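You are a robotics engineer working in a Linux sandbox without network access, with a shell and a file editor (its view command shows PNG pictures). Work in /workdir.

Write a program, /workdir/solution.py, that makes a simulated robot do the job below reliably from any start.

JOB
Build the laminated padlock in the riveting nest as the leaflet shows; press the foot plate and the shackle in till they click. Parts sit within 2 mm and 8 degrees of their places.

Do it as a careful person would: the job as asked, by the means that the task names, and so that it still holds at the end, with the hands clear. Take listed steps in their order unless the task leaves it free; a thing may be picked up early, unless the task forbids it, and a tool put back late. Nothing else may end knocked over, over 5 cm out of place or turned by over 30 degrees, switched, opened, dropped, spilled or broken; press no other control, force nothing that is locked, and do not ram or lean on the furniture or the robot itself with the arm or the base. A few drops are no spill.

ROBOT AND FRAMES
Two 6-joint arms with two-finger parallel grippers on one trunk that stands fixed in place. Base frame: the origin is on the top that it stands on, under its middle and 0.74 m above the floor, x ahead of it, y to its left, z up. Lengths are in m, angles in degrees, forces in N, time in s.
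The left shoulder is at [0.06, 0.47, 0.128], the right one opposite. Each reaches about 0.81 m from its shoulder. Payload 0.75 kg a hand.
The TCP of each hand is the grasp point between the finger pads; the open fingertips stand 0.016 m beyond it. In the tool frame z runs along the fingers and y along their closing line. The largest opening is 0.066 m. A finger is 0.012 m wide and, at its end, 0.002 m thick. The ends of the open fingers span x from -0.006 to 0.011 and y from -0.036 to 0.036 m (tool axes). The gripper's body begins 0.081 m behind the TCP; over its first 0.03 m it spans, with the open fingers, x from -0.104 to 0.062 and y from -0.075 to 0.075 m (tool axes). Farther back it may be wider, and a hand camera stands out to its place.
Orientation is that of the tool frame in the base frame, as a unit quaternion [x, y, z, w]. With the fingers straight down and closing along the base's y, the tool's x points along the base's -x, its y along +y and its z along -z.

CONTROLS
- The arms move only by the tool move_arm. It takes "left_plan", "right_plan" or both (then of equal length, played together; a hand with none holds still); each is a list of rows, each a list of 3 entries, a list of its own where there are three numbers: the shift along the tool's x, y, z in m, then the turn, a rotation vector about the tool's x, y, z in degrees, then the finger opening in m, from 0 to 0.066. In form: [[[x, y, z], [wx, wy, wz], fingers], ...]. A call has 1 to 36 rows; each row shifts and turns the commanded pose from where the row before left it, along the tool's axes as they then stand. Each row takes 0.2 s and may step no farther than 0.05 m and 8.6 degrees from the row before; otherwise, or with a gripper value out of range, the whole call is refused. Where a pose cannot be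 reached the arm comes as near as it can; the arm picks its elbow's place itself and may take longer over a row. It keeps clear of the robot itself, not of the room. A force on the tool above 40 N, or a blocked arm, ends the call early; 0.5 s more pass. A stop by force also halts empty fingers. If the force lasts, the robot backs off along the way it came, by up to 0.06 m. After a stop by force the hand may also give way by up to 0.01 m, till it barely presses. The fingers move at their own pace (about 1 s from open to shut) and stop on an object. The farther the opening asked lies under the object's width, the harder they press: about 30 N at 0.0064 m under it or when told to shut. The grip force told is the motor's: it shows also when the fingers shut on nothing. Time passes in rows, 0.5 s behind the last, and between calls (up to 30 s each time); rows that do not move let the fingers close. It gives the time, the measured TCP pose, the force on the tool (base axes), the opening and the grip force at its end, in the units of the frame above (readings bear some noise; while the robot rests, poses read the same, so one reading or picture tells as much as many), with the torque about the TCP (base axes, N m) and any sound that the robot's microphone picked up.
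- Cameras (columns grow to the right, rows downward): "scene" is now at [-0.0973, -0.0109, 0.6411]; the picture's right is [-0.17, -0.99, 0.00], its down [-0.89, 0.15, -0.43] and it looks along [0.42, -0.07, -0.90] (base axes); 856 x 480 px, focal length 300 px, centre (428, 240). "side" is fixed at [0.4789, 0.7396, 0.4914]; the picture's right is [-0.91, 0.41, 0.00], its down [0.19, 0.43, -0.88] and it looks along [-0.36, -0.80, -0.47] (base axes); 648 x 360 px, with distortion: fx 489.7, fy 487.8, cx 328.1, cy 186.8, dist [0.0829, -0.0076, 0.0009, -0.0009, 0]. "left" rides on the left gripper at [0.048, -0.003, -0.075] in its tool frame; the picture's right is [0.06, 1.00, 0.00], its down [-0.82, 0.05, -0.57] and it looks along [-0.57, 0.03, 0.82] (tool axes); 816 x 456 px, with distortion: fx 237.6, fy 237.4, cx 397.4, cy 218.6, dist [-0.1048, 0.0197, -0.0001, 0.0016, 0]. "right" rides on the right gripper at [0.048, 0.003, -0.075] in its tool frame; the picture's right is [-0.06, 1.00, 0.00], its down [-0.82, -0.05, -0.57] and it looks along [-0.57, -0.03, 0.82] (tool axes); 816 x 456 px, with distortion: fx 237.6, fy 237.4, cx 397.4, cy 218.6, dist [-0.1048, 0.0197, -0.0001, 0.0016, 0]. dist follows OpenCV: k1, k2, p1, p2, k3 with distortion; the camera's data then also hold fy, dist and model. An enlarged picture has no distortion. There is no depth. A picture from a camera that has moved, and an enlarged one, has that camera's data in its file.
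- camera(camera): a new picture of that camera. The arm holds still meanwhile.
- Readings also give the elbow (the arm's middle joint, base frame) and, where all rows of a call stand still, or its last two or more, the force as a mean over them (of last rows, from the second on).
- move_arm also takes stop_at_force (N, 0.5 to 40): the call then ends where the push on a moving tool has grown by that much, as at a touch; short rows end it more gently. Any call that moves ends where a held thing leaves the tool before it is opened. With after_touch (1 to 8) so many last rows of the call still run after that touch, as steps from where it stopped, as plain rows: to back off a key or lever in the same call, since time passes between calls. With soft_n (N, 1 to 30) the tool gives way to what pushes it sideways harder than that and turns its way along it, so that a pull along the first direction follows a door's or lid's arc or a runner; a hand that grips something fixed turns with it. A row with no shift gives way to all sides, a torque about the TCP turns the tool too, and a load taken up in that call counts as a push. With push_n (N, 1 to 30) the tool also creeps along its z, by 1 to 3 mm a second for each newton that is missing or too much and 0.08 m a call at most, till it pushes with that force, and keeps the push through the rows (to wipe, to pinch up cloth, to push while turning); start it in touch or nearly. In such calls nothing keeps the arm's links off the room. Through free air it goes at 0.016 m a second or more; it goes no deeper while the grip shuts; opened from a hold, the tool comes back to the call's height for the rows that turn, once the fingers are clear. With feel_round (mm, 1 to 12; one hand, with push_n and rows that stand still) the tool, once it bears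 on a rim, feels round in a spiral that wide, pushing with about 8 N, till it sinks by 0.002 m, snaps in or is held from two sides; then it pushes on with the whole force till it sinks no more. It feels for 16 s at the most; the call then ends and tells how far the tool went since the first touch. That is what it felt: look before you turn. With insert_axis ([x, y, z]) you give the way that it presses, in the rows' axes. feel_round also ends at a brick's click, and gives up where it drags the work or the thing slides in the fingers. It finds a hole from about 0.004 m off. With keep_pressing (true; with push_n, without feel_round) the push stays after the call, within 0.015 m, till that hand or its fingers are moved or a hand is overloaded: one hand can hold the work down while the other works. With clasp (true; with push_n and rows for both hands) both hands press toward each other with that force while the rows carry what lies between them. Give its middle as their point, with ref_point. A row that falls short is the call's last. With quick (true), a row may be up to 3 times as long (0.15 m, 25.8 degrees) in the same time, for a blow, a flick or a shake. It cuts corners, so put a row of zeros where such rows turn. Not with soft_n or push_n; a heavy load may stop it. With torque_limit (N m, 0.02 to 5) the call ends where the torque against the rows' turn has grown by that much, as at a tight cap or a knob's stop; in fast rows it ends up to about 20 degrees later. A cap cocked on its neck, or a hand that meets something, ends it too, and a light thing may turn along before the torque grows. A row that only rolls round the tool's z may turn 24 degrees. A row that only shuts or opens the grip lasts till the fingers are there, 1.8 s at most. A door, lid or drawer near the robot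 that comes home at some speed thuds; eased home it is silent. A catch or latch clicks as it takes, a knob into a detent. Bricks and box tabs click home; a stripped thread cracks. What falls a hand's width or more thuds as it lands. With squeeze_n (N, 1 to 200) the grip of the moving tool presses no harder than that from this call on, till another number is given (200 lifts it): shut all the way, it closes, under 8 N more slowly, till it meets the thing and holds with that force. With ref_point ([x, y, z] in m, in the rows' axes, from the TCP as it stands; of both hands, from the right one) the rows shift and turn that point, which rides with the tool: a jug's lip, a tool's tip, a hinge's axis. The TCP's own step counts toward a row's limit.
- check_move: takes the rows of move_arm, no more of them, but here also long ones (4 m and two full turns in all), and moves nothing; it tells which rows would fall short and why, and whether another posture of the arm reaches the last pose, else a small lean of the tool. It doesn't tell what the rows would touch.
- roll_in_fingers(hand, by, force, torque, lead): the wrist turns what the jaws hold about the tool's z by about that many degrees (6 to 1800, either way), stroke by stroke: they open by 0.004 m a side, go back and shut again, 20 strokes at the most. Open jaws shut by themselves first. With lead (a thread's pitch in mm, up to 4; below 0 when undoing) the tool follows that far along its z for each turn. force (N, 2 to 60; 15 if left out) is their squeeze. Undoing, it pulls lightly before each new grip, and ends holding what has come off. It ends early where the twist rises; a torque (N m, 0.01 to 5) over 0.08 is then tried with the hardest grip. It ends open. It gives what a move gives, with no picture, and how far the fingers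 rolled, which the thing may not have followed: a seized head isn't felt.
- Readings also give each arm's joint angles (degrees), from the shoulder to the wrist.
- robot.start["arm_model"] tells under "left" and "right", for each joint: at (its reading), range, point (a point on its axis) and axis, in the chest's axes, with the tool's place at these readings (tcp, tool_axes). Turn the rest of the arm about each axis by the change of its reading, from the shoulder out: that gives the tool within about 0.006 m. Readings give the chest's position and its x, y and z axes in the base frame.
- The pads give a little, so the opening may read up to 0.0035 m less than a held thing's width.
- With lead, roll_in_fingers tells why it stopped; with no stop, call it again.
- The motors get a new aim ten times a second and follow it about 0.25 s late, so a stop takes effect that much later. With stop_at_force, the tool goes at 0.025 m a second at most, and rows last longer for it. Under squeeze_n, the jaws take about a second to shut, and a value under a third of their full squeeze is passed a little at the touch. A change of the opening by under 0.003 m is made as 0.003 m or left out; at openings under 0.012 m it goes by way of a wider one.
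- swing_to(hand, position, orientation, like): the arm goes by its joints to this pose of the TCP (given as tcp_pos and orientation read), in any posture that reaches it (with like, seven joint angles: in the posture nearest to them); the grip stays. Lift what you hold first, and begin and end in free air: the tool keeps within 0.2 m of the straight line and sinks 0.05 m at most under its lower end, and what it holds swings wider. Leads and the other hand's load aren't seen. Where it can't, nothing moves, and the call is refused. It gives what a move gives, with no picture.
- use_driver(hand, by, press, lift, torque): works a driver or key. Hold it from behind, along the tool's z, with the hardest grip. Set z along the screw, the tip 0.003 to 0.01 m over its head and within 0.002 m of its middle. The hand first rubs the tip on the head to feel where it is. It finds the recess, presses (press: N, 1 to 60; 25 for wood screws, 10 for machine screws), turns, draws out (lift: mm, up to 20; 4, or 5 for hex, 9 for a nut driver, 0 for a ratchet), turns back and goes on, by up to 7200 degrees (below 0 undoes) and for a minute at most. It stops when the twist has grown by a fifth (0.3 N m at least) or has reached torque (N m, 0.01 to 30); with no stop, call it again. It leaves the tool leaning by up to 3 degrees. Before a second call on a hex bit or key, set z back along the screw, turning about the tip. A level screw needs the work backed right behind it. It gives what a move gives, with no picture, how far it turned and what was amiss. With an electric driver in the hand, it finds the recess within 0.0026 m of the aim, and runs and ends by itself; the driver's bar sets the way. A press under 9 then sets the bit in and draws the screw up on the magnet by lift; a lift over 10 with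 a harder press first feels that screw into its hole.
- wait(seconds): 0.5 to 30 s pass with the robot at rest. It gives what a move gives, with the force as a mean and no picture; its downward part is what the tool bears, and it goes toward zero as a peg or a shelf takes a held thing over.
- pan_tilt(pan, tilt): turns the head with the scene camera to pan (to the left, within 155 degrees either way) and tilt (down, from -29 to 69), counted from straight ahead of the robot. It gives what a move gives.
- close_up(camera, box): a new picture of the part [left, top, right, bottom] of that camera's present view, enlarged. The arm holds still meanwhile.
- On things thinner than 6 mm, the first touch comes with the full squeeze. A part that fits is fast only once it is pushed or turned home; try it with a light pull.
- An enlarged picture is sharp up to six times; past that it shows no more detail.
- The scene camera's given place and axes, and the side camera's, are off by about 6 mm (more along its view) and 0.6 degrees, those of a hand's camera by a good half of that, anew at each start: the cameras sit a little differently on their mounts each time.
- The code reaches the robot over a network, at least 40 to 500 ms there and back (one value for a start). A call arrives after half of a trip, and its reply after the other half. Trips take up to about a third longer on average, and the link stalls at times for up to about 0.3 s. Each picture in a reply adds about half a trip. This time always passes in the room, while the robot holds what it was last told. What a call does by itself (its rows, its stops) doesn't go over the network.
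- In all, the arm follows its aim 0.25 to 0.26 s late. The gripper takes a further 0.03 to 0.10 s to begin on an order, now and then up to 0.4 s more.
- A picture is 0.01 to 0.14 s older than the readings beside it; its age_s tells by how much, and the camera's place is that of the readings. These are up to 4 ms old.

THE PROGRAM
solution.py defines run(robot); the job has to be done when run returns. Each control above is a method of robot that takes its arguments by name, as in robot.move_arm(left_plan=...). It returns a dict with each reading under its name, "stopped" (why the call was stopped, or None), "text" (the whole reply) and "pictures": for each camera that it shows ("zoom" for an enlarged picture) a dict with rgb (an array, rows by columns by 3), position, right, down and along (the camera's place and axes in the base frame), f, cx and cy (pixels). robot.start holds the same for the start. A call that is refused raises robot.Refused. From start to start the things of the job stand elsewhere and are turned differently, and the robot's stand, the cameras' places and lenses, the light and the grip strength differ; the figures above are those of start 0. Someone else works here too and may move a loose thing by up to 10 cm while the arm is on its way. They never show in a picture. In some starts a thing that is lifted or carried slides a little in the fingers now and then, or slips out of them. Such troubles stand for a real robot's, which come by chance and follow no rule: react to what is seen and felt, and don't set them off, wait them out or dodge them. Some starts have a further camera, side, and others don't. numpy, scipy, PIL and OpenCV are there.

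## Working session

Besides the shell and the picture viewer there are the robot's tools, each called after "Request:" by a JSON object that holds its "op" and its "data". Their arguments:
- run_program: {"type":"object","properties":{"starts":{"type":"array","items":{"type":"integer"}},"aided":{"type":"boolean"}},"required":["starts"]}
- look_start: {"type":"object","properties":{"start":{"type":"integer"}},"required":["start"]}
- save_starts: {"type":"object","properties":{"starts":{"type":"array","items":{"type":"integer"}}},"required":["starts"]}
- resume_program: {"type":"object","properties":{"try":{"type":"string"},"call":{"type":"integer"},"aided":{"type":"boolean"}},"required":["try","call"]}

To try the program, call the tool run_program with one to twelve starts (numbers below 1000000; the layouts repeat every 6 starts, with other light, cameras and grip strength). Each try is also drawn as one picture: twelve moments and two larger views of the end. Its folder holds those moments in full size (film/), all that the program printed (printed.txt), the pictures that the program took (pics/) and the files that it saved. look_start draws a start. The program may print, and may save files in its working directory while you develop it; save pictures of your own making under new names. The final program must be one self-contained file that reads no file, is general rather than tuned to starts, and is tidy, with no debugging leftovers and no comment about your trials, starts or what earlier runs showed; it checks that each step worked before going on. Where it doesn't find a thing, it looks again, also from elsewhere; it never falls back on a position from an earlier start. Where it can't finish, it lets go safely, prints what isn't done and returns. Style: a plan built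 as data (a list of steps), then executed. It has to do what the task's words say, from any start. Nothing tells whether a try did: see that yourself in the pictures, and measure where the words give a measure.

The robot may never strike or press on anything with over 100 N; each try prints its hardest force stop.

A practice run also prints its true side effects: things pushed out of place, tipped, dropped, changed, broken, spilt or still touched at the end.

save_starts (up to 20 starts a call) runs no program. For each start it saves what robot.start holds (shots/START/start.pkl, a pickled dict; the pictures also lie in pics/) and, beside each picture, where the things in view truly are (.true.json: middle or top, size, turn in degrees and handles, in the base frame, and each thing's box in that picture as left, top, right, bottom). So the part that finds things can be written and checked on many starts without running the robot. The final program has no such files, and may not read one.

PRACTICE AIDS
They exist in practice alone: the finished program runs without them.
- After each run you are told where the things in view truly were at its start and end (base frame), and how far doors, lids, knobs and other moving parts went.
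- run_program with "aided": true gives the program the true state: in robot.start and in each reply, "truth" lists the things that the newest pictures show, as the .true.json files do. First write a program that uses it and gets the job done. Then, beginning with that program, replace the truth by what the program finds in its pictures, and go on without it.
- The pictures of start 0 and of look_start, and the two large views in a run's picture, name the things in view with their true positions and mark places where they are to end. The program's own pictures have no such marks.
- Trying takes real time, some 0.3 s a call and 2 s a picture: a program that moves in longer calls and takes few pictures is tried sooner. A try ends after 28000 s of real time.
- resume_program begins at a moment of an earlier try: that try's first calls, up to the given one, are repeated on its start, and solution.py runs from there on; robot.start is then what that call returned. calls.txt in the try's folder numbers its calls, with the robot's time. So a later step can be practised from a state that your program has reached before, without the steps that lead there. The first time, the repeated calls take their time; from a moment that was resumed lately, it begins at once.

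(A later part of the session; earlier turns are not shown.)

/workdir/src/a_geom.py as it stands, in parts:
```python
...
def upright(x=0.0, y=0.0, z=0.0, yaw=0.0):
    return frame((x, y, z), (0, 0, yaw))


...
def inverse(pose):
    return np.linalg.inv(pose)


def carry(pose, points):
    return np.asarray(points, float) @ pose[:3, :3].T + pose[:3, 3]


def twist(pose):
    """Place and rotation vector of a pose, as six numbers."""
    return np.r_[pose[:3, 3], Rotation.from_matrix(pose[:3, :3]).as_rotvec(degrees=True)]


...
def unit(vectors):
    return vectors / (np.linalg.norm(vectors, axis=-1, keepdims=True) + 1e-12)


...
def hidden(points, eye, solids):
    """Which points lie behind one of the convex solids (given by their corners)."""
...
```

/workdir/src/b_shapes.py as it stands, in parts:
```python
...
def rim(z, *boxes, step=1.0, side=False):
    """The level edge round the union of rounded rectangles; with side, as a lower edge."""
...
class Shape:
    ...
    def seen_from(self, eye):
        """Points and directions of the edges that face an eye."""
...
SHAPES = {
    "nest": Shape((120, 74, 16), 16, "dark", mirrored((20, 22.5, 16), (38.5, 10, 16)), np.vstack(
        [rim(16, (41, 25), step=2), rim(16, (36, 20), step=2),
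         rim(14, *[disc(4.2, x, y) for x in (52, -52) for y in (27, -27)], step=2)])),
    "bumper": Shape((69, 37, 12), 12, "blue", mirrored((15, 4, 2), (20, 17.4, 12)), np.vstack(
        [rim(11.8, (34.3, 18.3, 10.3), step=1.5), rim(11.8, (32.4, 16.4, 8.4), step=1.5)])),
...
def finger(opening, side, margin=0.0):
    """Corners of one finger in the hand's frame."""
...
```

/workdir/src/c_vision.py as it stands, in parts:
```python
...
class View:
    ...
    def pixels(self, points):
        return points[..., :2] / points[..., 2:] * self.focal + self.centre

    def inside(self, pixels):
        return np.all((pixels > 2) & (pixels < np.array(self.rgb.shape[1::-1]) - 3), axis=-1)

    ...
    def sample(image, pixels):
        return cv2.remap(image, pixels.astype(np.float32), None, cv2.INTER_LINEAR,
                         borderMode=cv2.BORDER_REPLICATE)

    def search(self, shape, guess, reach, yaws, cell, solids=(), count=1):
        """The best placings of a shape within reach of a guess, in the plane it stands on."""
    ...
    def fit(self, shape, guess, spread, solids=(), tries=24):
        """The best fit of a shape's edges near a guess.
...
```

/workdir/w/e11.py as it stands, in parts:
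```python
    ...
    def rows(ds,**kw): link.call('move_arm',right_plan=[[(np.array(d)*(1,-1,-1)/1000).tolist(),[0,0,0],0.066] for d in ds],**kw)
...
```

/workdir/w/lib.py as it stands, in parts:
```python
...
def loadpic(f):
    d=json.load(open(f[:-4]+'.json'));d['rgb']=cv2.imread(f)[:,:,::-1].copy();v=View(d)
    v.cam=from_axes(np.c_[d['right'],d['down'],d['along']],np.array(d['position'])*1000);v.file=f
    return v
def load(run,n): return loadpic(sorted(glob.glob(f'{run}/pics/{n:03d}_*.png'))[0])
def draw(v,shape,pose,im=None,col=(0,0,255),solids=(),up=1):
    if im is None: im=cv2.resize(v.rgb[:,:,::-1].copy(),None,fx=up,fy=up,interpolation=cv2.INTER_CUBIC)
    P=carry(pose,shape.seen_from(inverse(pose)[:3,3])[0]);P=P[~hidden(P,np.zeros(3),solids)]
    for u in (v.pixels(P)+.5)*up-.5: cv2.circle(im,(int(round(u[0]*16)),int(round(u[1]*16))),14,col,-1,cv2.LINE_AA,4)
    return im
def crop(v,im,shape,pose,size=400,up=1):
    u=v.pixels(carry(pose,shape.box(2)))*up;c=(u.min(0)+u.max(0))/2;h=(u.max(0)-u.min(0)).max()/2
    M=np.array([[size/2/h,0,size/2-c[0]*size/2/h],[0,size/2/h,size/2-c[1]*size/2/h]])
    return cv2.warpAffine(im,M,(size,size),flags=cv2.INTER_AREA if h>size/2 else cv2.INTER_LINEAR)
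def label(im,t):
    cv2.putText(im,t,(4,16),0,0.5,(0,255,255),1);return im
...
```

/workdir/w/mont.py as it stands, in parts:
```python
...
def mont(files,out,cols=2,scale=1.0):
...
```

```bash
cd /workdir && cat w/e10.py w/t6.py w/t7.py w/t1.py w/t5.py w/e12.py; ls runs; ls runs/014_start0 runs/014_start0/pics | head -80
```

```text
NESTX={0:108,1:108,2:143,3:200,4:108,5:105}
def run(robot):
    link=Link(robot);A={h:Arm(link,h) for h in('left','right')}
    parts=truth_parts(robot.start['truth'])
    b=[p for k,p in parts if k=='bumper'][0]
    nx=200 if b[1,3]<0 else 143 if abs(b[0,3]-120)<15 else 108
    nest=upright(nx,10,0,90)
    try:
        park={h:upright(300,s*470,200,180) for h,s in(('left',1),('right',-1))}
        for h in A: A[h].settle(park[h],(3,3,3))
        lens=robot.start['pictures']['scene'];cam=camera_pose(lens)
        for x in(50,270):
            for y in(-220,220):
                link.close_up('scene',lens,carry(inverse(cam),corners((x-140,y-240,0),(x+140,y+240,30))))
                note('scene')
        for h,a in A.items():
            for w in(66,30,66):
                a.grip(w);a.grip(w)
                a.look(carry(a.pose(),corners((-15,-45,-5),(10,45,20))));note('fingers',arm=h,w=a.width(),mount=a.mount,q=a.angles())
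        for h,a in A.items():
            s=1 if h=='left' else -1
            def shot(kind,P,G):
                ok=a.settle(G,(2,2,2),3)
                a.look(carry(P,SHAPES[kind].box(14 if kind=='nest' else 24)));note('shot',arm=h,kind=kind,P=P,q=a.angles(),mount=a.mount,ok=ok)
            for dx,dy,z,yaw,tx,ty in((0,0,130,0,0,0),(20,30,100,0,0,0),(50,0,100,0,0,0),(20,-30,100,0,0,0),(20,20,70,0,0,0),(40,0,110,40,0,0),(40,0,110,-40,0,0),(40,0,110,-85,0,0),(40,0,110,85,0,0),(30,0,110,0,0,20),(30,0,110,0,0,-20),(50,0,110,0,18,0),(50,0,110,0,-10,0)):
                G=upright(nx+dx,10+s*dy,z,s*90+yaw)@frame(turn=(tx*s,ty,0))@upright(x=25)
                shot('nest',nest,G)
            mine=[(k,P) for k,P in parts if (P[1,3]*s>-80) and SHAPES[k].size[0]>60]
            for k,P in mine[::1 if len(mine)<6 else 2]:
                bearing,dist,_=a.chain.polar(P)
                if dist<190: continue
                yaw=bearing+180+wrap(yaw_of(P)-bearing-180,180)
                shot(k,P,upright(P[0,3],P[1,3],120,yaw)@upright(x=30))
                shot(k,P,upright(P[0,3],P[1,3],75,yaw)@upright(x=10))
                a.move(upright(P[0,3],P[1,3],120,yaw))
            a.settle(park[h],(3,3,3))
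    finally: save(robot)
from lib import *
out=[];ims=[]
for run in sorted(glob.glob('runs/014_*')):
    d=getlog(run);mount={}
    for l in d['log']:
        if l['t']=='fingers' and l['arm'] not in mount:
            v=picof(d,l);S=fingers(l['w']);g=inverse(l['mount'])
            m=max([v.search(S,g@upright(z=z),9,[0],0.5)[0] for z in range(-8,9,2)],key=lambda m:m.score)
            mount[l['arm']]=inverse(v.fit(S,m.pose,(2,2,2,.7,.7,.7),tries=12).pose)
        if l['t']=='shot':
            a=d['arms'][l['arm']];v=picof(d,l);S=SHAPES[l['kind']];M=mount[l['arm']]
            g=inverse(a.chain.pose(l['q'])@M)@l['P'];sol=[carry(inverse(M),finger(66,s,1)) for s in(1,-1)]
            m=v.search(S,g,28,np.arange(-12,13,3),1.0,sol)[0];r=v.fit(S,m.pose,(5,5,8,3,3,3),sol,tries=40)
            out.append(dict(run=run,arm=l['arm'],kind=l['kind'],q=l['q'],mount=M,pose=r.pose,score=r.score,P=l['P'],file=v.file,chain=a.chain.__dict__))
            if l['kind']=='nest' and len([o for o in out if o['kind']=='nest'])%5==0: ims.append(label(crop(v,draw(v,S,r.pose,up=2,solids=sol),S,r.pose,380,2),'%.2f'%r.score))
    print(run,[round(o['score'],2) for o in out if o['run']==run])
pickle.dump(out,open('w/cal.pkl','wb'))
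mont(ims,'w/m.png',5)
from lib import *
from scipy.optimize import least_squares
O=pickle.load(open('w/cal.pkl','rb'))
for run in sorted({o['run'] for o in O}):
  for arm in('left','right'):
    L=[o for o in O if o['run']==run and o['arm']==arm and o['score']>0.76]
    ch=Chain.__new__(Chain);ch.__dict__=L[0]['chain']
    for mode in('off','off+mount','off+flex','off+mount+flex','off+mount+flex+base'):
        def res(x,show=False):
            R=[]
            for o in L:
                load=-ch.pose_and_rates(o['q'])[1][2]
                q=o['q']+x[:6]+('flex' in mode)*np.r_[0,x[10]*(load[1]-8),x[11]*(load[2]-5),0,x[12]*load[4],0]
                W=frame(x[19:22],np.r_[x[22:24],0]) if 'base' in mode else np.eye(4)
                H=ch.pose(q)@(frame(x[13:16],x[16:19]) if 'mount' in mode else np.eye(4))
                P=upright(x[6]+o['P'][0,3],x[7]+10,x[8],90+x[9]) if o['kind']=='nest' else o['P']
                R.append(twist(inverse(P)@W@H@o['mount']@o['pose']))
            R=np.array(R)
            if show: return R
            return np.r_[(R/[.4,.4,.4,.25,.25,.25]).ravel(),x[:6]/3,x[6:10]/30,x[10:13]/0.5,x[13:16]/4,x[16:19]/2,x[19:22]/4,x[22:24]/1]
        x=least_squares(res,np.zeros(24),loss='soft_l1').x;R=res(x,True)
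        print(run[-6:],arm,len(L),mode.ljust(20),np.sqrt(np.mean(R**2,0)),x[:6],x[6:10],x[10:13] if 'flex' in mode else '',x[13:19] if 'mount' in mode else '',x[19:] if 'base' in mode else '')
from lib import *
import time
T={'bumper':(198,227,0,78,(7,9)),'foot plate':(304,237,0,111,(15,18)),'core':(198,64,0,108,(24,26)),'cam':(106,221,0,103,(32,34)),'dog':(159,305,0,73,(40,43)),'shackle':(25,144,6,77,(49,51)),
'bore plate':(25,-305,18,175,(58,61)),'latch plate':(260,-254,18,-167,(67,69)),'shackle plate':(229,-71,18,-173,(75,78)),'nest':(108,12,0,90,(84,86))}
ims=[]
for k,(x,y,z,yaw,ns) in T.items():
    for n in ns:
        v=load('runs/003_start0',n);S=SHAPES[k];g=inverse(v.cam)@upright(x,y,z,yaw)
        t=time.time()
        m=v.search(S,g,28,np.arange(-12,13,3),1.0 if S.size[0]>30 else 0.6)[0];t1=time.time()
        r=v.refine(S,m.pose,(5,5,8,4,4,4),4 if S.size[0]>30 else 1.5)
        print(k,n,'%.2f %.2f'%(m.score,r.score),twist(inverse(g)@m.pose),twist(inverse(g)@r.pose),'%.2f %.2f'%(t1-t,time.time()-t1))
        ims.append(label(crop(v,draw(v,S,r.pose,up=2),S,r.pose,380,2),k))
mont(ims,'w/m.png',5)
from lib import *
ims=[]
for run in sorted(glob.glob('runs/014_*')):
    d=getlog(run)
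    for l in d['log']:
        if l['t']=='fingers':
            v=picof(d,l);S=fingers(l['w']);g=inverse(l['mount'])
            ms=[v.search(S,g@upright(z=z),9,[0],0.5)[0] for z in range(-8,9,2)]
            m=max(ms,key=lambda m:m.score)
            r=v.fit(S,m.pose,(2,2,2,.7,.7,.7),tries=12)
            print(run,l['arm'],l['w'],'%.2f %.2f'%(m.score,r.score),twist(inverse(g)@m.pose)[:3],twist(inverse(g)@r.pose))
            if l['w']<60 or len(ims)%2==0 and (not ims or last!=(run,l['arm'])): ims.append(cv2.resize(draw(v,S,r.pose),None,fx=.55,fy=.55,interpolation=cv2.INTER_AREA));last=(run,l['arm'])
mont(ims,'w/m.png',4)
def run(robot):
    link=Link(robot);a=Arm(link,'right')
    Arm(link,'left').move(upright(300,470,200,180))
    G=upright(130,0,100,-90);a.move(G@upright(z=40));a.settle(G)
    k=[1]
    def swing(q,kick=0,like=True):
        q=q.copy();k[0]*=-1;q[5]+=k[0]*kick
        T=a.chain.pose(q)@inverse(HAND)
        link.call('swing_to',hand='right',position=(T[:3,3]/1000).tolist(),orientation=Rotation.from_matrix(T[:3,:3]).as_quat().tolist(),**(dict(like=np.insert(q,2,0).tolist()) if like else {}))
    try:
      for mode in('kick.3','kick1','back'):
        q0=a.angles();q0=q0-a.give(q0)[0];swing(q0,1)
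        for j,st in((0,0.015),(4,0.03),(2,0.03),(3,0.03)):
            q=q0.copy();q[j]-=a.give(q)[1][j]+0.6;swing(q,1)
            q[j]+=2*a.give(q)[1][j]+0.6;swing(q,1)
            for i in range(20):
                q[j]+=st
                if mode=='back':
                    b=q.copy();b[j]-=2*a.give(q)[1][j]+(0.4 if j==0 else 0.8);swing(b)
                swing(q,{'kick.3':0.3,'kick1':1,'back':0}[mode])
                note('shot',j=j,mode=mode,aim=q.copy(),q=a.angles())
            q0[j]=q[j]-a.give(q)[1][j];swing(q0,1)
    finally: save(robot)
002_start3
003_start0
004_start0
005_start0
005_start6
006_start0
007_start0
008_start1
009_start1
010_start0
011_start0
012_start0
013_start0
014_start0
014_start2
014_start3
014_start7
015_start0
016_start0
017_start0
runs/014_start0:
calls.txt
film
film.png
log.pkl
pics
printed.txt
solution.py

runs/014_start0/pics:
000_left.json
000_left.png
000_right.json
000_right.png
000_scene.json
000_scene.png
000_side.json
000_side.png
004_zoom.json
004_zoom.png
005_zoom.json
005_zoom.png
006_zoom.json
006_zoom.png
007_zoom.json
007_zoom.png
010_zoom.json
010_zoom.png
014_zoom.json
014_zoom.png
017_zoom.json
017_zoom.png
021_zoom.json
021_zoom.png
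024_zoom.json
024_zoom.png
028_zoom.json
028_zoom.png
032_zoom.json
032_zoom.png
037_zoom.json
037_zoom.png
039_zoom.json
039_zoom.png
042_zoom.json
042_zoom.png
046_zoom.json
046_zoom.png
049_zoom.json
049_zoom.png
052_zoom.json
052_zoom.png
054_zoom.json
054_zoom.png
058_zoom.json
058_zoom.png
061_zoom.json
061_zoom.png
066_zoom.json
066_zoom.png
069_zoom.json
069_zoom.png
072_zoom.json
072_zoom.png
074_zoom.json
074_zoom.png
078_zoom.json
078_zoom.png
084_zoom.json
084_zoom.png
086_zoom.json
086_zoom.png
091_zoom.json
091_zoom.png
095_zoom.json
095_zoom.png
100_zoom.json
100_zoom.png
103_zoom.json
103_zoom.png
```

View /workdir/start0/pics/000_scene.png

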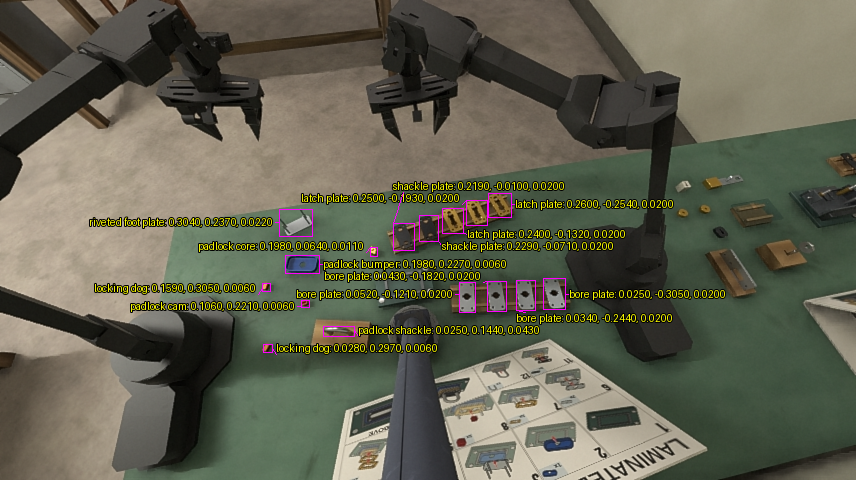

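```bash
cd /workdir && python3 w/mont.py runs/014_start0 2 1.0 4 5 6 7; cat w/mont.py; cat runs/014_start0/pics/004_zoom.json; cat shots/0/pics/000_scene.true.json | head -60; ls shots
```

```text
import sys,cv2,numpy as np,glob
def mont(files,out,cols=2,scale=1.0):
    ims=[]
    for f in files:
        im=cv2.imread(f) if isinstance(f,str) else f
        if scale!=1: im=cv2.resize(im,None,fx=scale,fy=scale,interpolation=cv2.INTER_AREA)
        if isinstance(f,str): cv2.putText(im,f.split('/')[-1][:-4],(4,16),0,0.55,(0,255,255),1)
        ims.append(im)
    H=max(i.shape[0] for i in ims);W=max(i.shape[1] for i in ims)
    rows=(len(ims)+cols-1)//cols
    o=np.zeros((H*rows,W*cols,3),np.uint8)
    for k,im in enumerate(ims): o[k//cols*H:k//cols*H+im.shape[0],k%cols*W:k%cols*W+im.shape[1]]=im
    cv2.imwrite(out,o)
if __name__=='__main__':
    d=sys.argv[1]; cols=int(sys.argv[2]); sc=float(sys.argv[3])
    mont([sorted(glob.glob(f'{d}/pics/{int(n):03d}_*.png'))[0] for n in sys.argv[4:]],'/workdir/w/m.png',cols,sc)
{"position": [-0.0973, -0.0109, 0.6411], "right": [-0.1708, -0.9853, 0.0], "down": [-0.8905, 0.1544, -0.428], "along": [0.4217, -0.0731, -0.9038], "f": 856.7, "cx": 157.3, "cy": 77.3, "age_s": 0.123}{"time_s": 0.0, "things": [{"name": "padlock bumper", "centre": [0.198, 0.227, 0.006], "size": [0.069, 0.037, 0.012], "yaw": 78.0, "tilt": 0, "foot_top_z": [0.0, 0.012], "box": [285, 255, 319, 273]}, {"name": "bore plate", "centre": [0.025, -0.305, 0.02], "size": [0.064, 0.032, 0.004], "yaw": 175.0, "tilt": 0, "foot_top_z": [0.018, 0.022], "box": [543, 278, 565, 309]}, {"name": "bore plate", "centre": [0.034, -0.244, 0.02], "size": [0.064, 0.032, 0.004], "yaw": 170.0, "tilt": 0, "foot_top_z": [0.018, 0.022], "box": [516, 280, 535, 310]}, {"name": "bore plate", "centre":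 [0.043, -0.182, 0.02], "size": [0.064, 0.032, 0.004], "yaw": 173.0, "tilt": 0, "foot_top_z": [0.018, 0.022], "box": [487, 281, 506, 311]}, {"name": "bore plate", "centre": [0.052, -0.121, 0.02], "size": [0.064, 0.032, 0.004], "yaw": 169.0, "tilt": 0, "foot_top_z": [0.018, 0.022], "box": [459, 282, 475, 312]}, {"name": "latch plate", "centre": [0.26, -0.254, 0.02], "size": [0.064, 0.032, 0.004], "yaw": -167.0, "tilt": 0, "foot_top_z": [0.018, 0.022], "box": [488, 193, 511, 217]}, {"name": "latch plate", "centre": [0.25, -0.193, 0.02], "size": [0.064, 0.032, 0.004], "yaw": -172.0, "tilt": 0, "foot_top_z": [0.018, 0.022], "box": [466, 200, 487, 225]}, {"name": "latch plate", "centre": [0.24, -0.132, 0.02], "size": [0.064, 0.032, 0.004], "yaw": -169.0, "tilt": 0, "foot_top_z": [0.018, 0.022], "box": [442, 208, 463, 233]}, {"name": "shackle plate", "centre": [0.229, -0.071, 0.02], "size": [0.064, 0.032, 0.004], "yaw": -173.0, "tilt": 0, "foot_top_z": [0.018, 0.022], "box": [419, 215, 438, 241]}, {"name": "shackle plate", "centre": [0.219, -0.01, 0.02], "size": [0.064, 0.032, 0.004], "yaw": -167.0, "tilt": 0, "foot_top_z": [0.018, 0.022], "box": [393, 223, 414, 250]}, {"name": "padlock core", "centre": [0.198, 0.064, 0.011], "size": [0.014, 0.019, 0.021], "yaw": 108.0, "tilt": 0, "foot_top_z": [0.0, 0.021], "box": [370, 247, 377, 256]}, {"name": "padlock cam", "centre": [0.106, 0.221, 0.006], "size": [0.012, 0.01, 0.011], "yaw": 103.0, "tilt": 0, "foot_top_z": [0.0, 0.011], "box": [301, 300, 309, 307]}, {"name": "locking dog", "centre": [0.159, 0.305, 0.006], "size": [0.008, 0.014, 0.011], "yaw": 73.0, "tilt": 0, "foot_top_z": [0.0, 0.011], "box": [262, 283, 270, 291]}, {"name": "locking dog", "centre": [0.028, 0.297, 0.006], "size": [0.008, 0.014, 0.011], "yaw": 61.0, "tilt":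 0, "foot_top_z": [0.0, 0.011], "box": [263, 344, 272, 352]}, {"name": "riveted foot plate", "centre": [0.304, 0.237, 0.022], "size": [0.064, 0.032, 0.043], "yaw": 111.0, "tilt": 0, "foot_top_z": [0.0, 0.043], "box": [279, 209, 312, 236]}, {"name": "padlock shackle", "centre": [0.025, 0.144, 0.043], "size": [0.051, 0.01, 0.074], "yaw": 77.0, "tilt": 0, "foot_top_z": [0.006, 0.08], "box": [323, 326, 354, 336]}]}0
1
10
11
12
13
14
15
16
17
2
3
4
5
6
7
8
9
```

View /workdir/w/m.png

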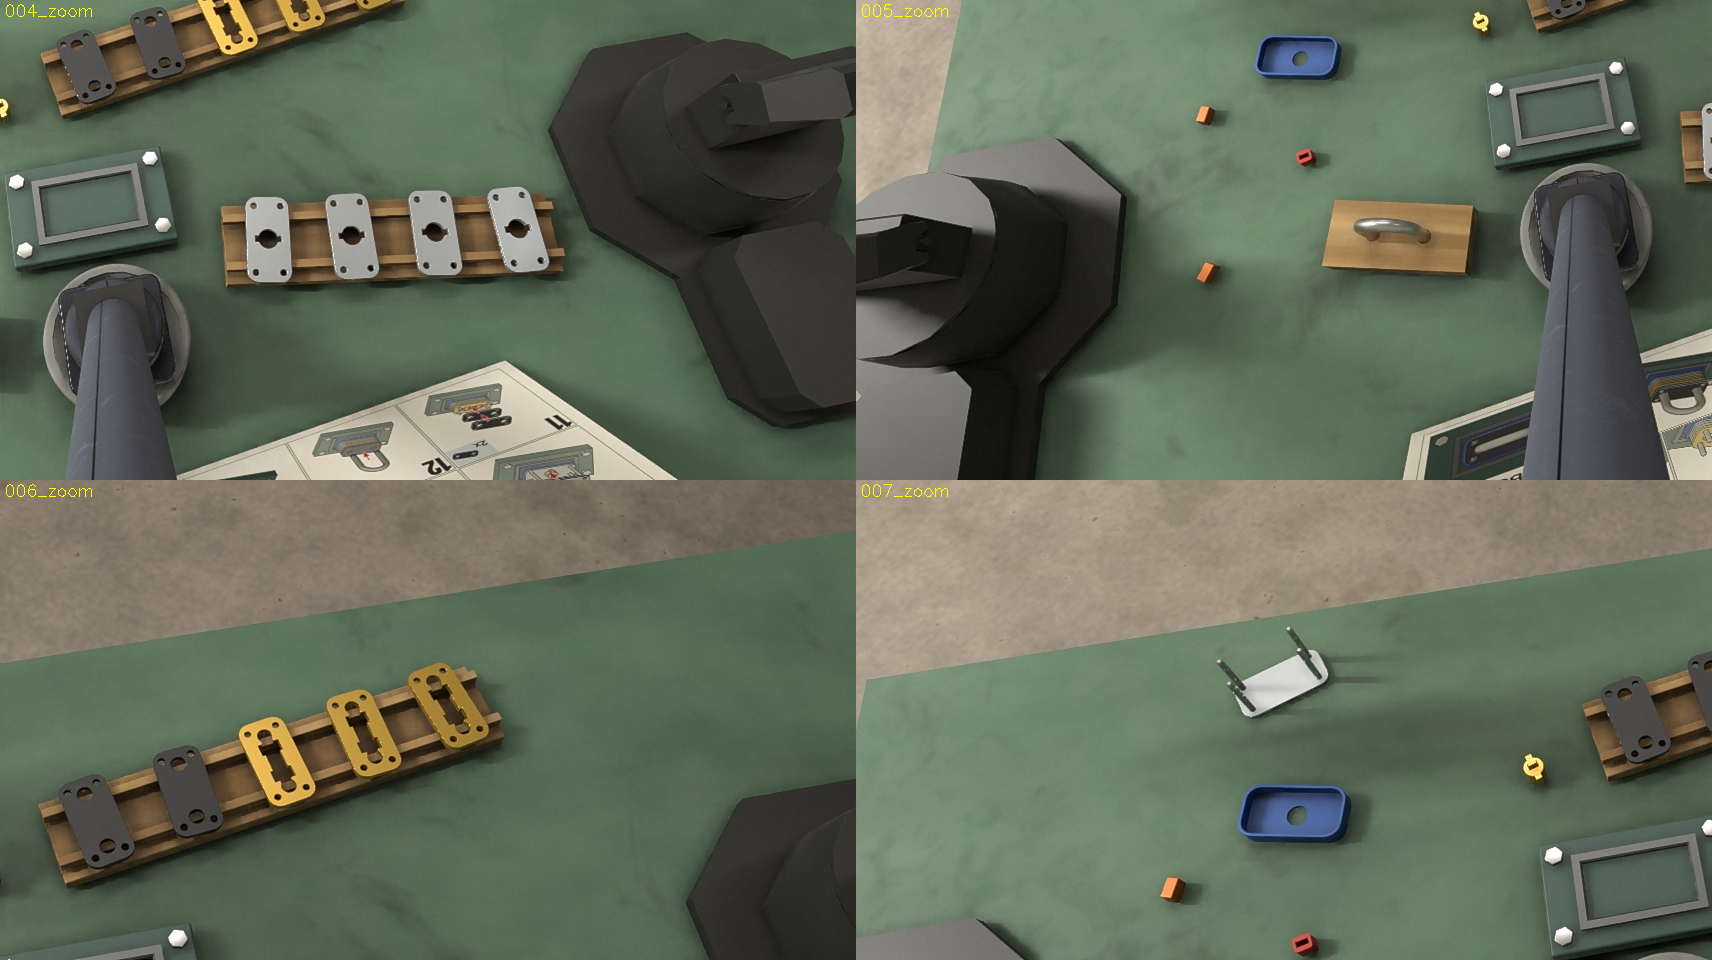

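```bash
cd /workdir && python3 - <<'E'
import json
for s in range(6):
    t=json.load(open(f'shots/{s}/pics/000_scene.true.json'))['things']
    print(s,'; '.join('%s %d,%d,%d'%(x['name'].replace('padlock ','').replace('riveted ','').replace('locking ','').replace(' plate','P'),x['centre'][0]*1000,x['centre'][1]*1000,x['yaw']) for x in t))
E
head -c 600 runs/017_start0/calls.txt; python3 w/mont.py runs/003_start0 3 0.75 9 18 26 34 43 51 69 86 84
```

```text
0 bumper 198,227,78; boreP 25,-305,175; boreP 34,-244,170; boreP 43,-182,173; boreP 52,-121,169; latchP 260,-254,-167; latchP 250,-193,-172; latchP 240,-132,-169; shackleP 229,-71,-173; shackleP 219,-10,-167; core 198,64,108; cam 106,221,103; dog 159,305,73; dog 28,297,61; footP 304,237,111; shackle 25,144,77
1 bumper 308,133,97; boreP 99,-313,-151; boreP 72,-258,-156; boreP 45,-202,-153; boreP 18,-146,-157; latchP 214,-290,-172; latchP 209,-228,-177; latchP 203,-166,-174; shackleP 198,-105,-178; shackleP 193,-43,-172; core 90,154,92; cam 212,156,120; dog 78,263,59; dog 193,227,75; footP 150,253,87; shackle -2,246,111
2 bumper 133,219,98; boreP 64,-290,-175; boreP 62,-228,180; boreP 60,-166,-177; boreP 58,-104,179; latchP 297,-214,-168; latchP 287,-152,-173; latchP 277,-91,-170; shackleP 267,-30,-174; shackleP 257,31,-168; core 260,101,120; cam 259,230,105; dog 178,323,46; dog 258,306,121; footP 345,295,101; shackle 3,201,74
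3 bumper 82,-101,-102; boreP 325,225,-2; boreP 320,164,-7; boreP 315,102,-4; boreP 310,40,-8; latchP 72,332,0; latchP 69,270,-5; latchP 66,208,-2; shackleP 63,146,-6; shackleP 60,84,0; core 234,-131,-106; cam 272,-147,-55; dog 114,-248,-97; dog 155,-390,-50; footP 97,-315,-62; shackle 265,-286,-112
4 bumper 178,210,103; boreP 93,-311,-143; boreP 59,-260,-148; boreP 24,-208,-145; boreP -10,-157,-149; latchP 192,-344,162; latchP 215,-286,157; latchP 238,-228,160; shackleP 260,-171,156; shackleP 283,-113,162; core 108,180,121; cam 66,113,118; dog 49,288,70; dog -13,369,106; footP 227,299,87; shackle 18,197,76
5 bumper 299,78,116; boreP 14,-298,176; boreP 21,-237,171; boreP 28,-175,174; boreP 36,-114,170; latchP 290,-409,-162; latchP 274,-349,-167; latchP 258,-289,-164; shackleP 242,-229,-168; shackleP 227,-169,-162; core -8,168,61; cam 210,226,115; dog 151,258,72; dog -24,249,114; footP 278,182,70; shackle 47,278,96
1 2.7 s move_arm
2 7.7 s move_arm
3 9.1 s move_arm
4 10.3 s move_arm
5 11.5 s move_arm
6 12.7 s move_arm
7 13.7 s swing_to
8 14.8 s swing_to
9 15.8 s swing_to
10 16.8 s swing_to
11 17.7 s swing_to
12 18.7 s swing_to
13 19.7 s swing_to
14 20.7 s swing_to
15 21.7 s swing_to
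16 22.7 s swing_to
17 23.7 s swing_to
18 24.7 s swing_to
19 25.7 s swing_to
20 26.7 s swing_to
21 27.6 s swing_to
22 28.6 s swing_to
23 29.6 s swing_to
24 30.6 s swing_to
25 31.6 s swing_to
26 32.6 s swing_to
27 33.6 s swing_to
28 34.8 s swing_to
29 35.7 s swing_to
30 36.7 s swing_to
31 37.7 s swing_to
32 38.8 s swing_to
33 3
```

View /workdir/w/m.png

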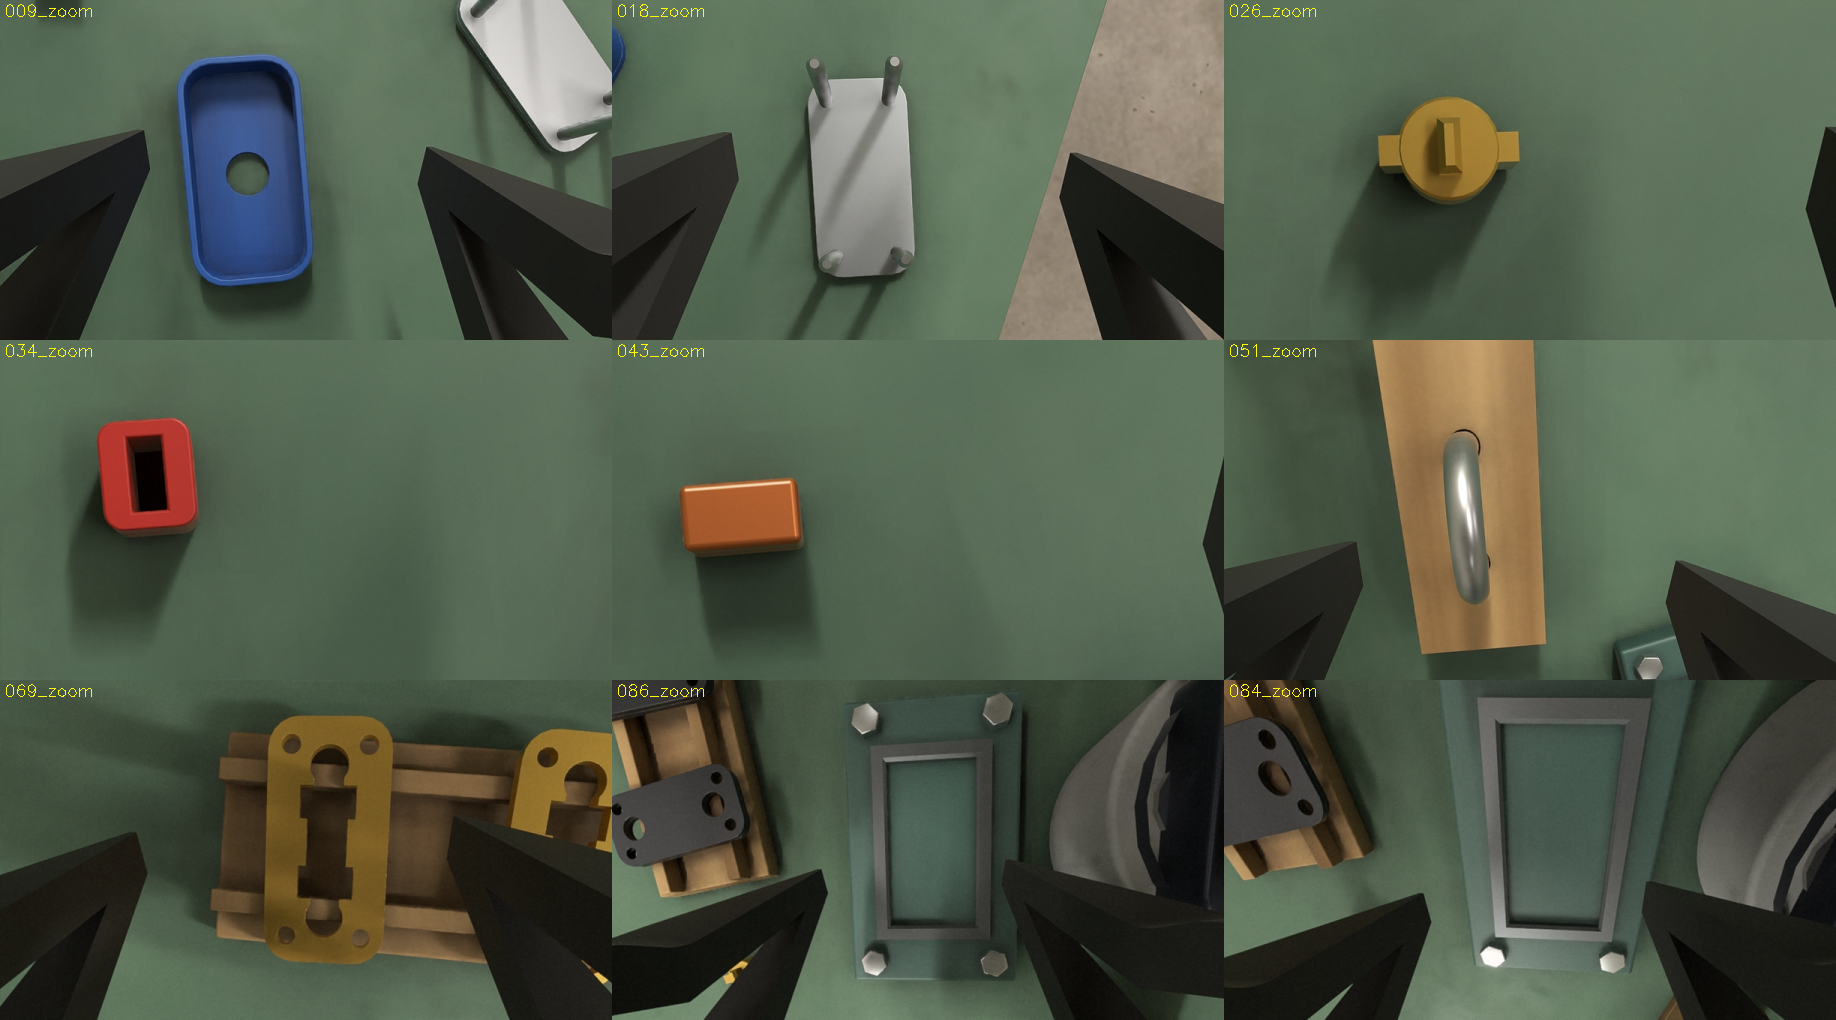

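```bash
cd /workdir && cat > w/t8.py <<'E'
from lib import *
O=[o for o in pickle.load(open('w/cal.pkl','rb')) if o['kind']=='nest' and o['score']>0.78]
print(len(O))
O=O[::2]
V=[loadpic(o['file']) for o in O]
def hexa(z,r,ang,x,y,step=1.0):
    a=np.radians(ang+60*np.arange(7));c=np.c_[x+r*np.cos(a),y+r*np.sin(a),0*a+z];rows=[]
    for p,q in zip(c[:-1],c[1:]):
        for s in(0.25,0.5,0.75): rows.append(np.r_[p+s*(q-p),unit(q-p),0,0,1,0])
    return np.array(rows)
def show(E,out):
    ims=[]
    for o,v in list(zip(O,V))[::max(1,len(O)//6)][:6]:
        S=Shape((120,74,16),16,'dark',[],E);ims.append(crop(v,draw(v,S,o['pose'],up=2),S,o['pose'],640,2))
    mont(ims,out,3)
def resp(E):
    tot=[]
    for o,v in zip(O,V):
        S=Shape((120,74,16),16,'dark',[],E);P=o['pose'];sol=[carry(inverse(o['mount']),finger(66,s,1)) for s in(1,-1)]
        p,al=S.seen_from(inverse(P)[:3,3]);seen=carry(P,p);k=v.inside(v.pixels(seen))&~hidden(seen,np.zeros(3),sol)
        if k.sum()<4: continue
        px=v.pixels(seen[k]);n=unit(v.pixels(carry(P,p[k]+.01*al[k]))-px)[:,::-1]*(1,-1)
        g=np.linalg.norm(v.sample(v.tone,(px+n*.7)[None])-v.sample(v.tone,(px-n*.7)[None]),axis=2)[0]
        tot.append(np.mean(np.sqrt(g)))
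    return np.mean(tot)
from scipy.optimize import minimize
def opt(name,f,x0,st):
    best=None
    rng=np.random.default_rng(0)
    for t in range(4):
        x=np.array(x0)+rng.normal(size=len(x0))*st*(t>0)
        r=minimize(lambda x:-resp(f(*x)),x,method='Nelder-Mead',options=dict(initial_simplex=np.vstack([x,x+np.diag(st)]),xatol=.03,fatol=1e-3,maxfev=110))
        print(name,r.x,'%.3f'%-r.fun)
opt('outer',lambda z,a,b:rim(z,(a,b),step=3),[16,41,25],np.array([.4,.2,.2]))
opt('ch top',lambda z,a,b:rim(z,(a,b),step=3),[16,36,20],np.array([.4,.2,.2]))
opt('ch bot',lambda z,a,b:rim(z,(a,b),step=3),[14.8,34.8,18.8],np.array([.4,.2,.2]))
opt('hex',lambda z,r,a,x,y:np.vstack([hexa(z,r,a,sx*x,sy*y) for sx in(1,-1) for sy in(1,-1)]),[15,5,0,52,27],np.array([1,.3,15,.3,.3]))
opt('base',lambda z,a,b:rim(z,(a,b),step=4),[10,60,37],np.array([2,1,1]))
E
time python3 w/t8.py
```

```text
47
outer [15.99 40.98 24.98] 1.298
outer [16.03 40.96 24.98] 1.299
outer [16.02 40.97 24.98] 1.299
outer [16.01 40.96 24.99] 1.299
ch top [16.   36.03 20.06] 1.299
ch top [16.   36.04 20.06] 1.299
ch top [16.   36.04 20.06] 1.299
ch top [16.03 36.04 20.06] 1.299
ch bot [14.87 34.83 18.88] 1.060
ch bot [14.88 34.84 18.87] 1.060
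ch bot [14.3  34.96 19.09] 1.064
ch bot [14.87 34.83 18.87] 1.060
hex [15.65  6.13 13.27 51.89 26.94] 1.767
hex [ 15.73   6.12 -12.99  51.85  26.9 ] 1.768
hex [ 15.72   6.1  -46.04  51.89  26.9 ] 1.771
hex [ 15.71   6.11 -13.2   51.84  26.91] 1.767
base [10.74 61.11 37.02] 0.877
base [10.74 61.11 37.01] 0.877
base [10.73 61.12 37.01] 0.877
base [10.72 61.11 37.03] 0.877
real	0m12.364s
user	0m11.992s
sys	0m0.261s
```

```bash
cd /workdir && cat > w/t9.py <<'E'
from lib import *
O=[o for o in pickle.load(open('w/cal.pkl','rb')) if o['kind']=='nest' and o['score']>0.78]
ims=[]
for run in sorted({o['run'] for o in O}):
  for o in [o for o in O if o['run']==run][:2]:
    v=loadpic(o['file'])
    x,y=np.meshgrid(np.arange(-68,68,.29),np.arange(-44,44,.29))
    ims.append(label(v.sample(v.rgb[:,:,::-1].copy(),v.pixels(carry(o['pose'],np.dstack([x,y,0*x+16])))),run))
mont(ims,'w/m.png',4)
E
python3 w/t9.py
```

```text
(no output)
```

View /workdir/w/m.png

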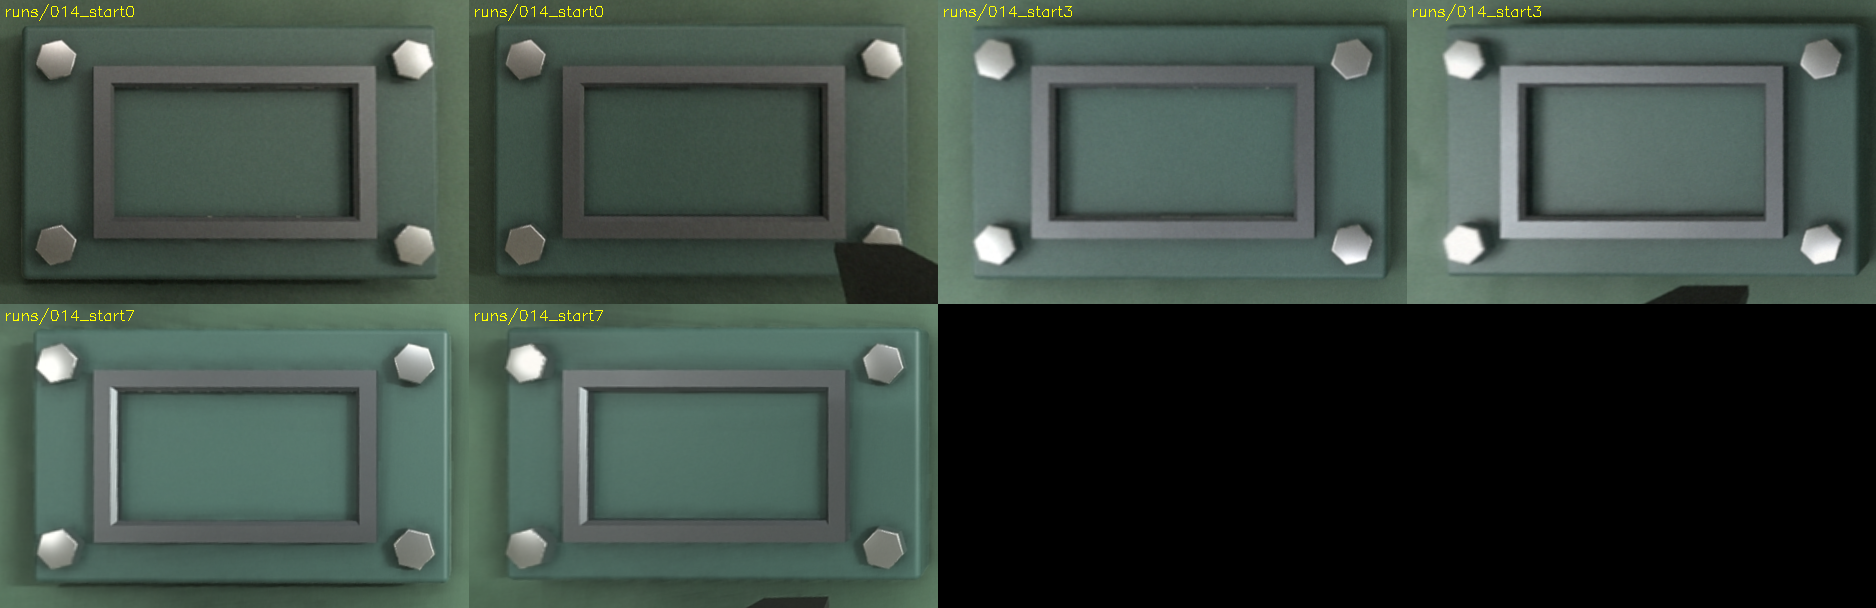

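```bash
cd /workdir && sed -i '/^opt(/d' w/t8.py && cat w/t8.py > w/t10.py && cat >> w/t10.py <<'E'
O0,V0=O,V
for run in sorted({o['run'] for o in O0}):
    O=[o for o in O0 if o['run']==run];V=[v for o,v in zip(O0,V0) if o['run']==run]
    print(run,len(O),[(sx,sy,int(max(range(-30,30),key=lambda a:resp(hexa(15.7,6.05,a,sx*51.9,sy*26.9))))) for sx in(1,-1) for sy in(1,-1)])
E
python3 w/t10.py
cat > w/t11.py <<'E'
from lib import *
T={'bumper':(198,227,0,78,(7,9)),'foot plate':(304,237,0,111,(15,18)),'core':(198,64,0,108,(24,26)),'cam':(106,221,0,103,(32,34)),'dog':(159,305,0,73,(40,43)),'shackle':(25,144,6,77,(49,51))}
ims=[]
for k,(x,y,z,yaw,ns) in T.items():
    for n in ns:
        v=load('runs/003_start0',n);S=SHAPES[k];g=inverse(v.cam)@upright(x,y,z,yaw)
        m=v.search(S,g,28,np.arange(-12,13,3),1.0 if S.size[0]>30 else 0.6)[0]
        r=v.fit(S,m.pose,(5,5,8,4,4,4),tries=40)
        print(k,n,'%.2f %.2f'%(m.score,r.score),twist(inverse(g)@r.pose))
        ims.append(label(crop(v,draw(v,S,r.pose,up=2),S,r.pose,470,2),k))
mont(ims,'w/m.png',4)
E
python3 w/t11.py
```

```text
47
runs/014_start0 3 [(1, 1, 15), (1, -1, 14), (-1, 1, -14), (-1, -1, -14)]
runs/014_start3 11 [(1, 1, -13), (1, -1, -13), (-1, 1, 14), (-1, -1, 14)]
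runs/014_start7 10 [(1, 1, 14), (1, -1, 14), (-1, 1, -14), (-1, -1, -14)]
bumper 7 0.88 0.92 [-7.19 12.18 -4.86  2.95  2.13  7.8 ]
bumper 9 0.68 0.91 [-0.35 18.03 -9.78  2.33  3.34  7.72]
foot plate 15 0.51 0.64 [-6.77 15.64 -4.75  3.28  2.05  6.7 ]
foot plate 18 0.42 0.61 [ 0.41 17.82 -9.51 -0.98 -0.38  5.97]
core 24 0.57 0.91 [-0.7  13.04 -4.1   5.29  0.93  7.44]
core 26 0.53 0.95 [ 4.02 11.52 -4.79  0.39 -4.2   5.07]
cam 32 0.70 0.86 [-0.65 14.98 -6.79  3.22 -0.53  7.77]
cam 34 0.75 0.78 [ 3.21 17.78 -6.26  0.9   1.52  8.8 ]
dog 40 0.72 0.91 [-11.53  13.46  -7.25   1.22   2.27   8.  ]
dog 43 0.61 0.81 [ -0.36  21.44 -11.45   2.06   1.74   4.5 ]
shackle 49 0.77 0.59 [-7.12 23.13 -3.2   5.85  1.04  6.06]
shackle 51 0.68 0.67 [-0.28 23.13 -6.97  4.66 -0.6   5.81]
```

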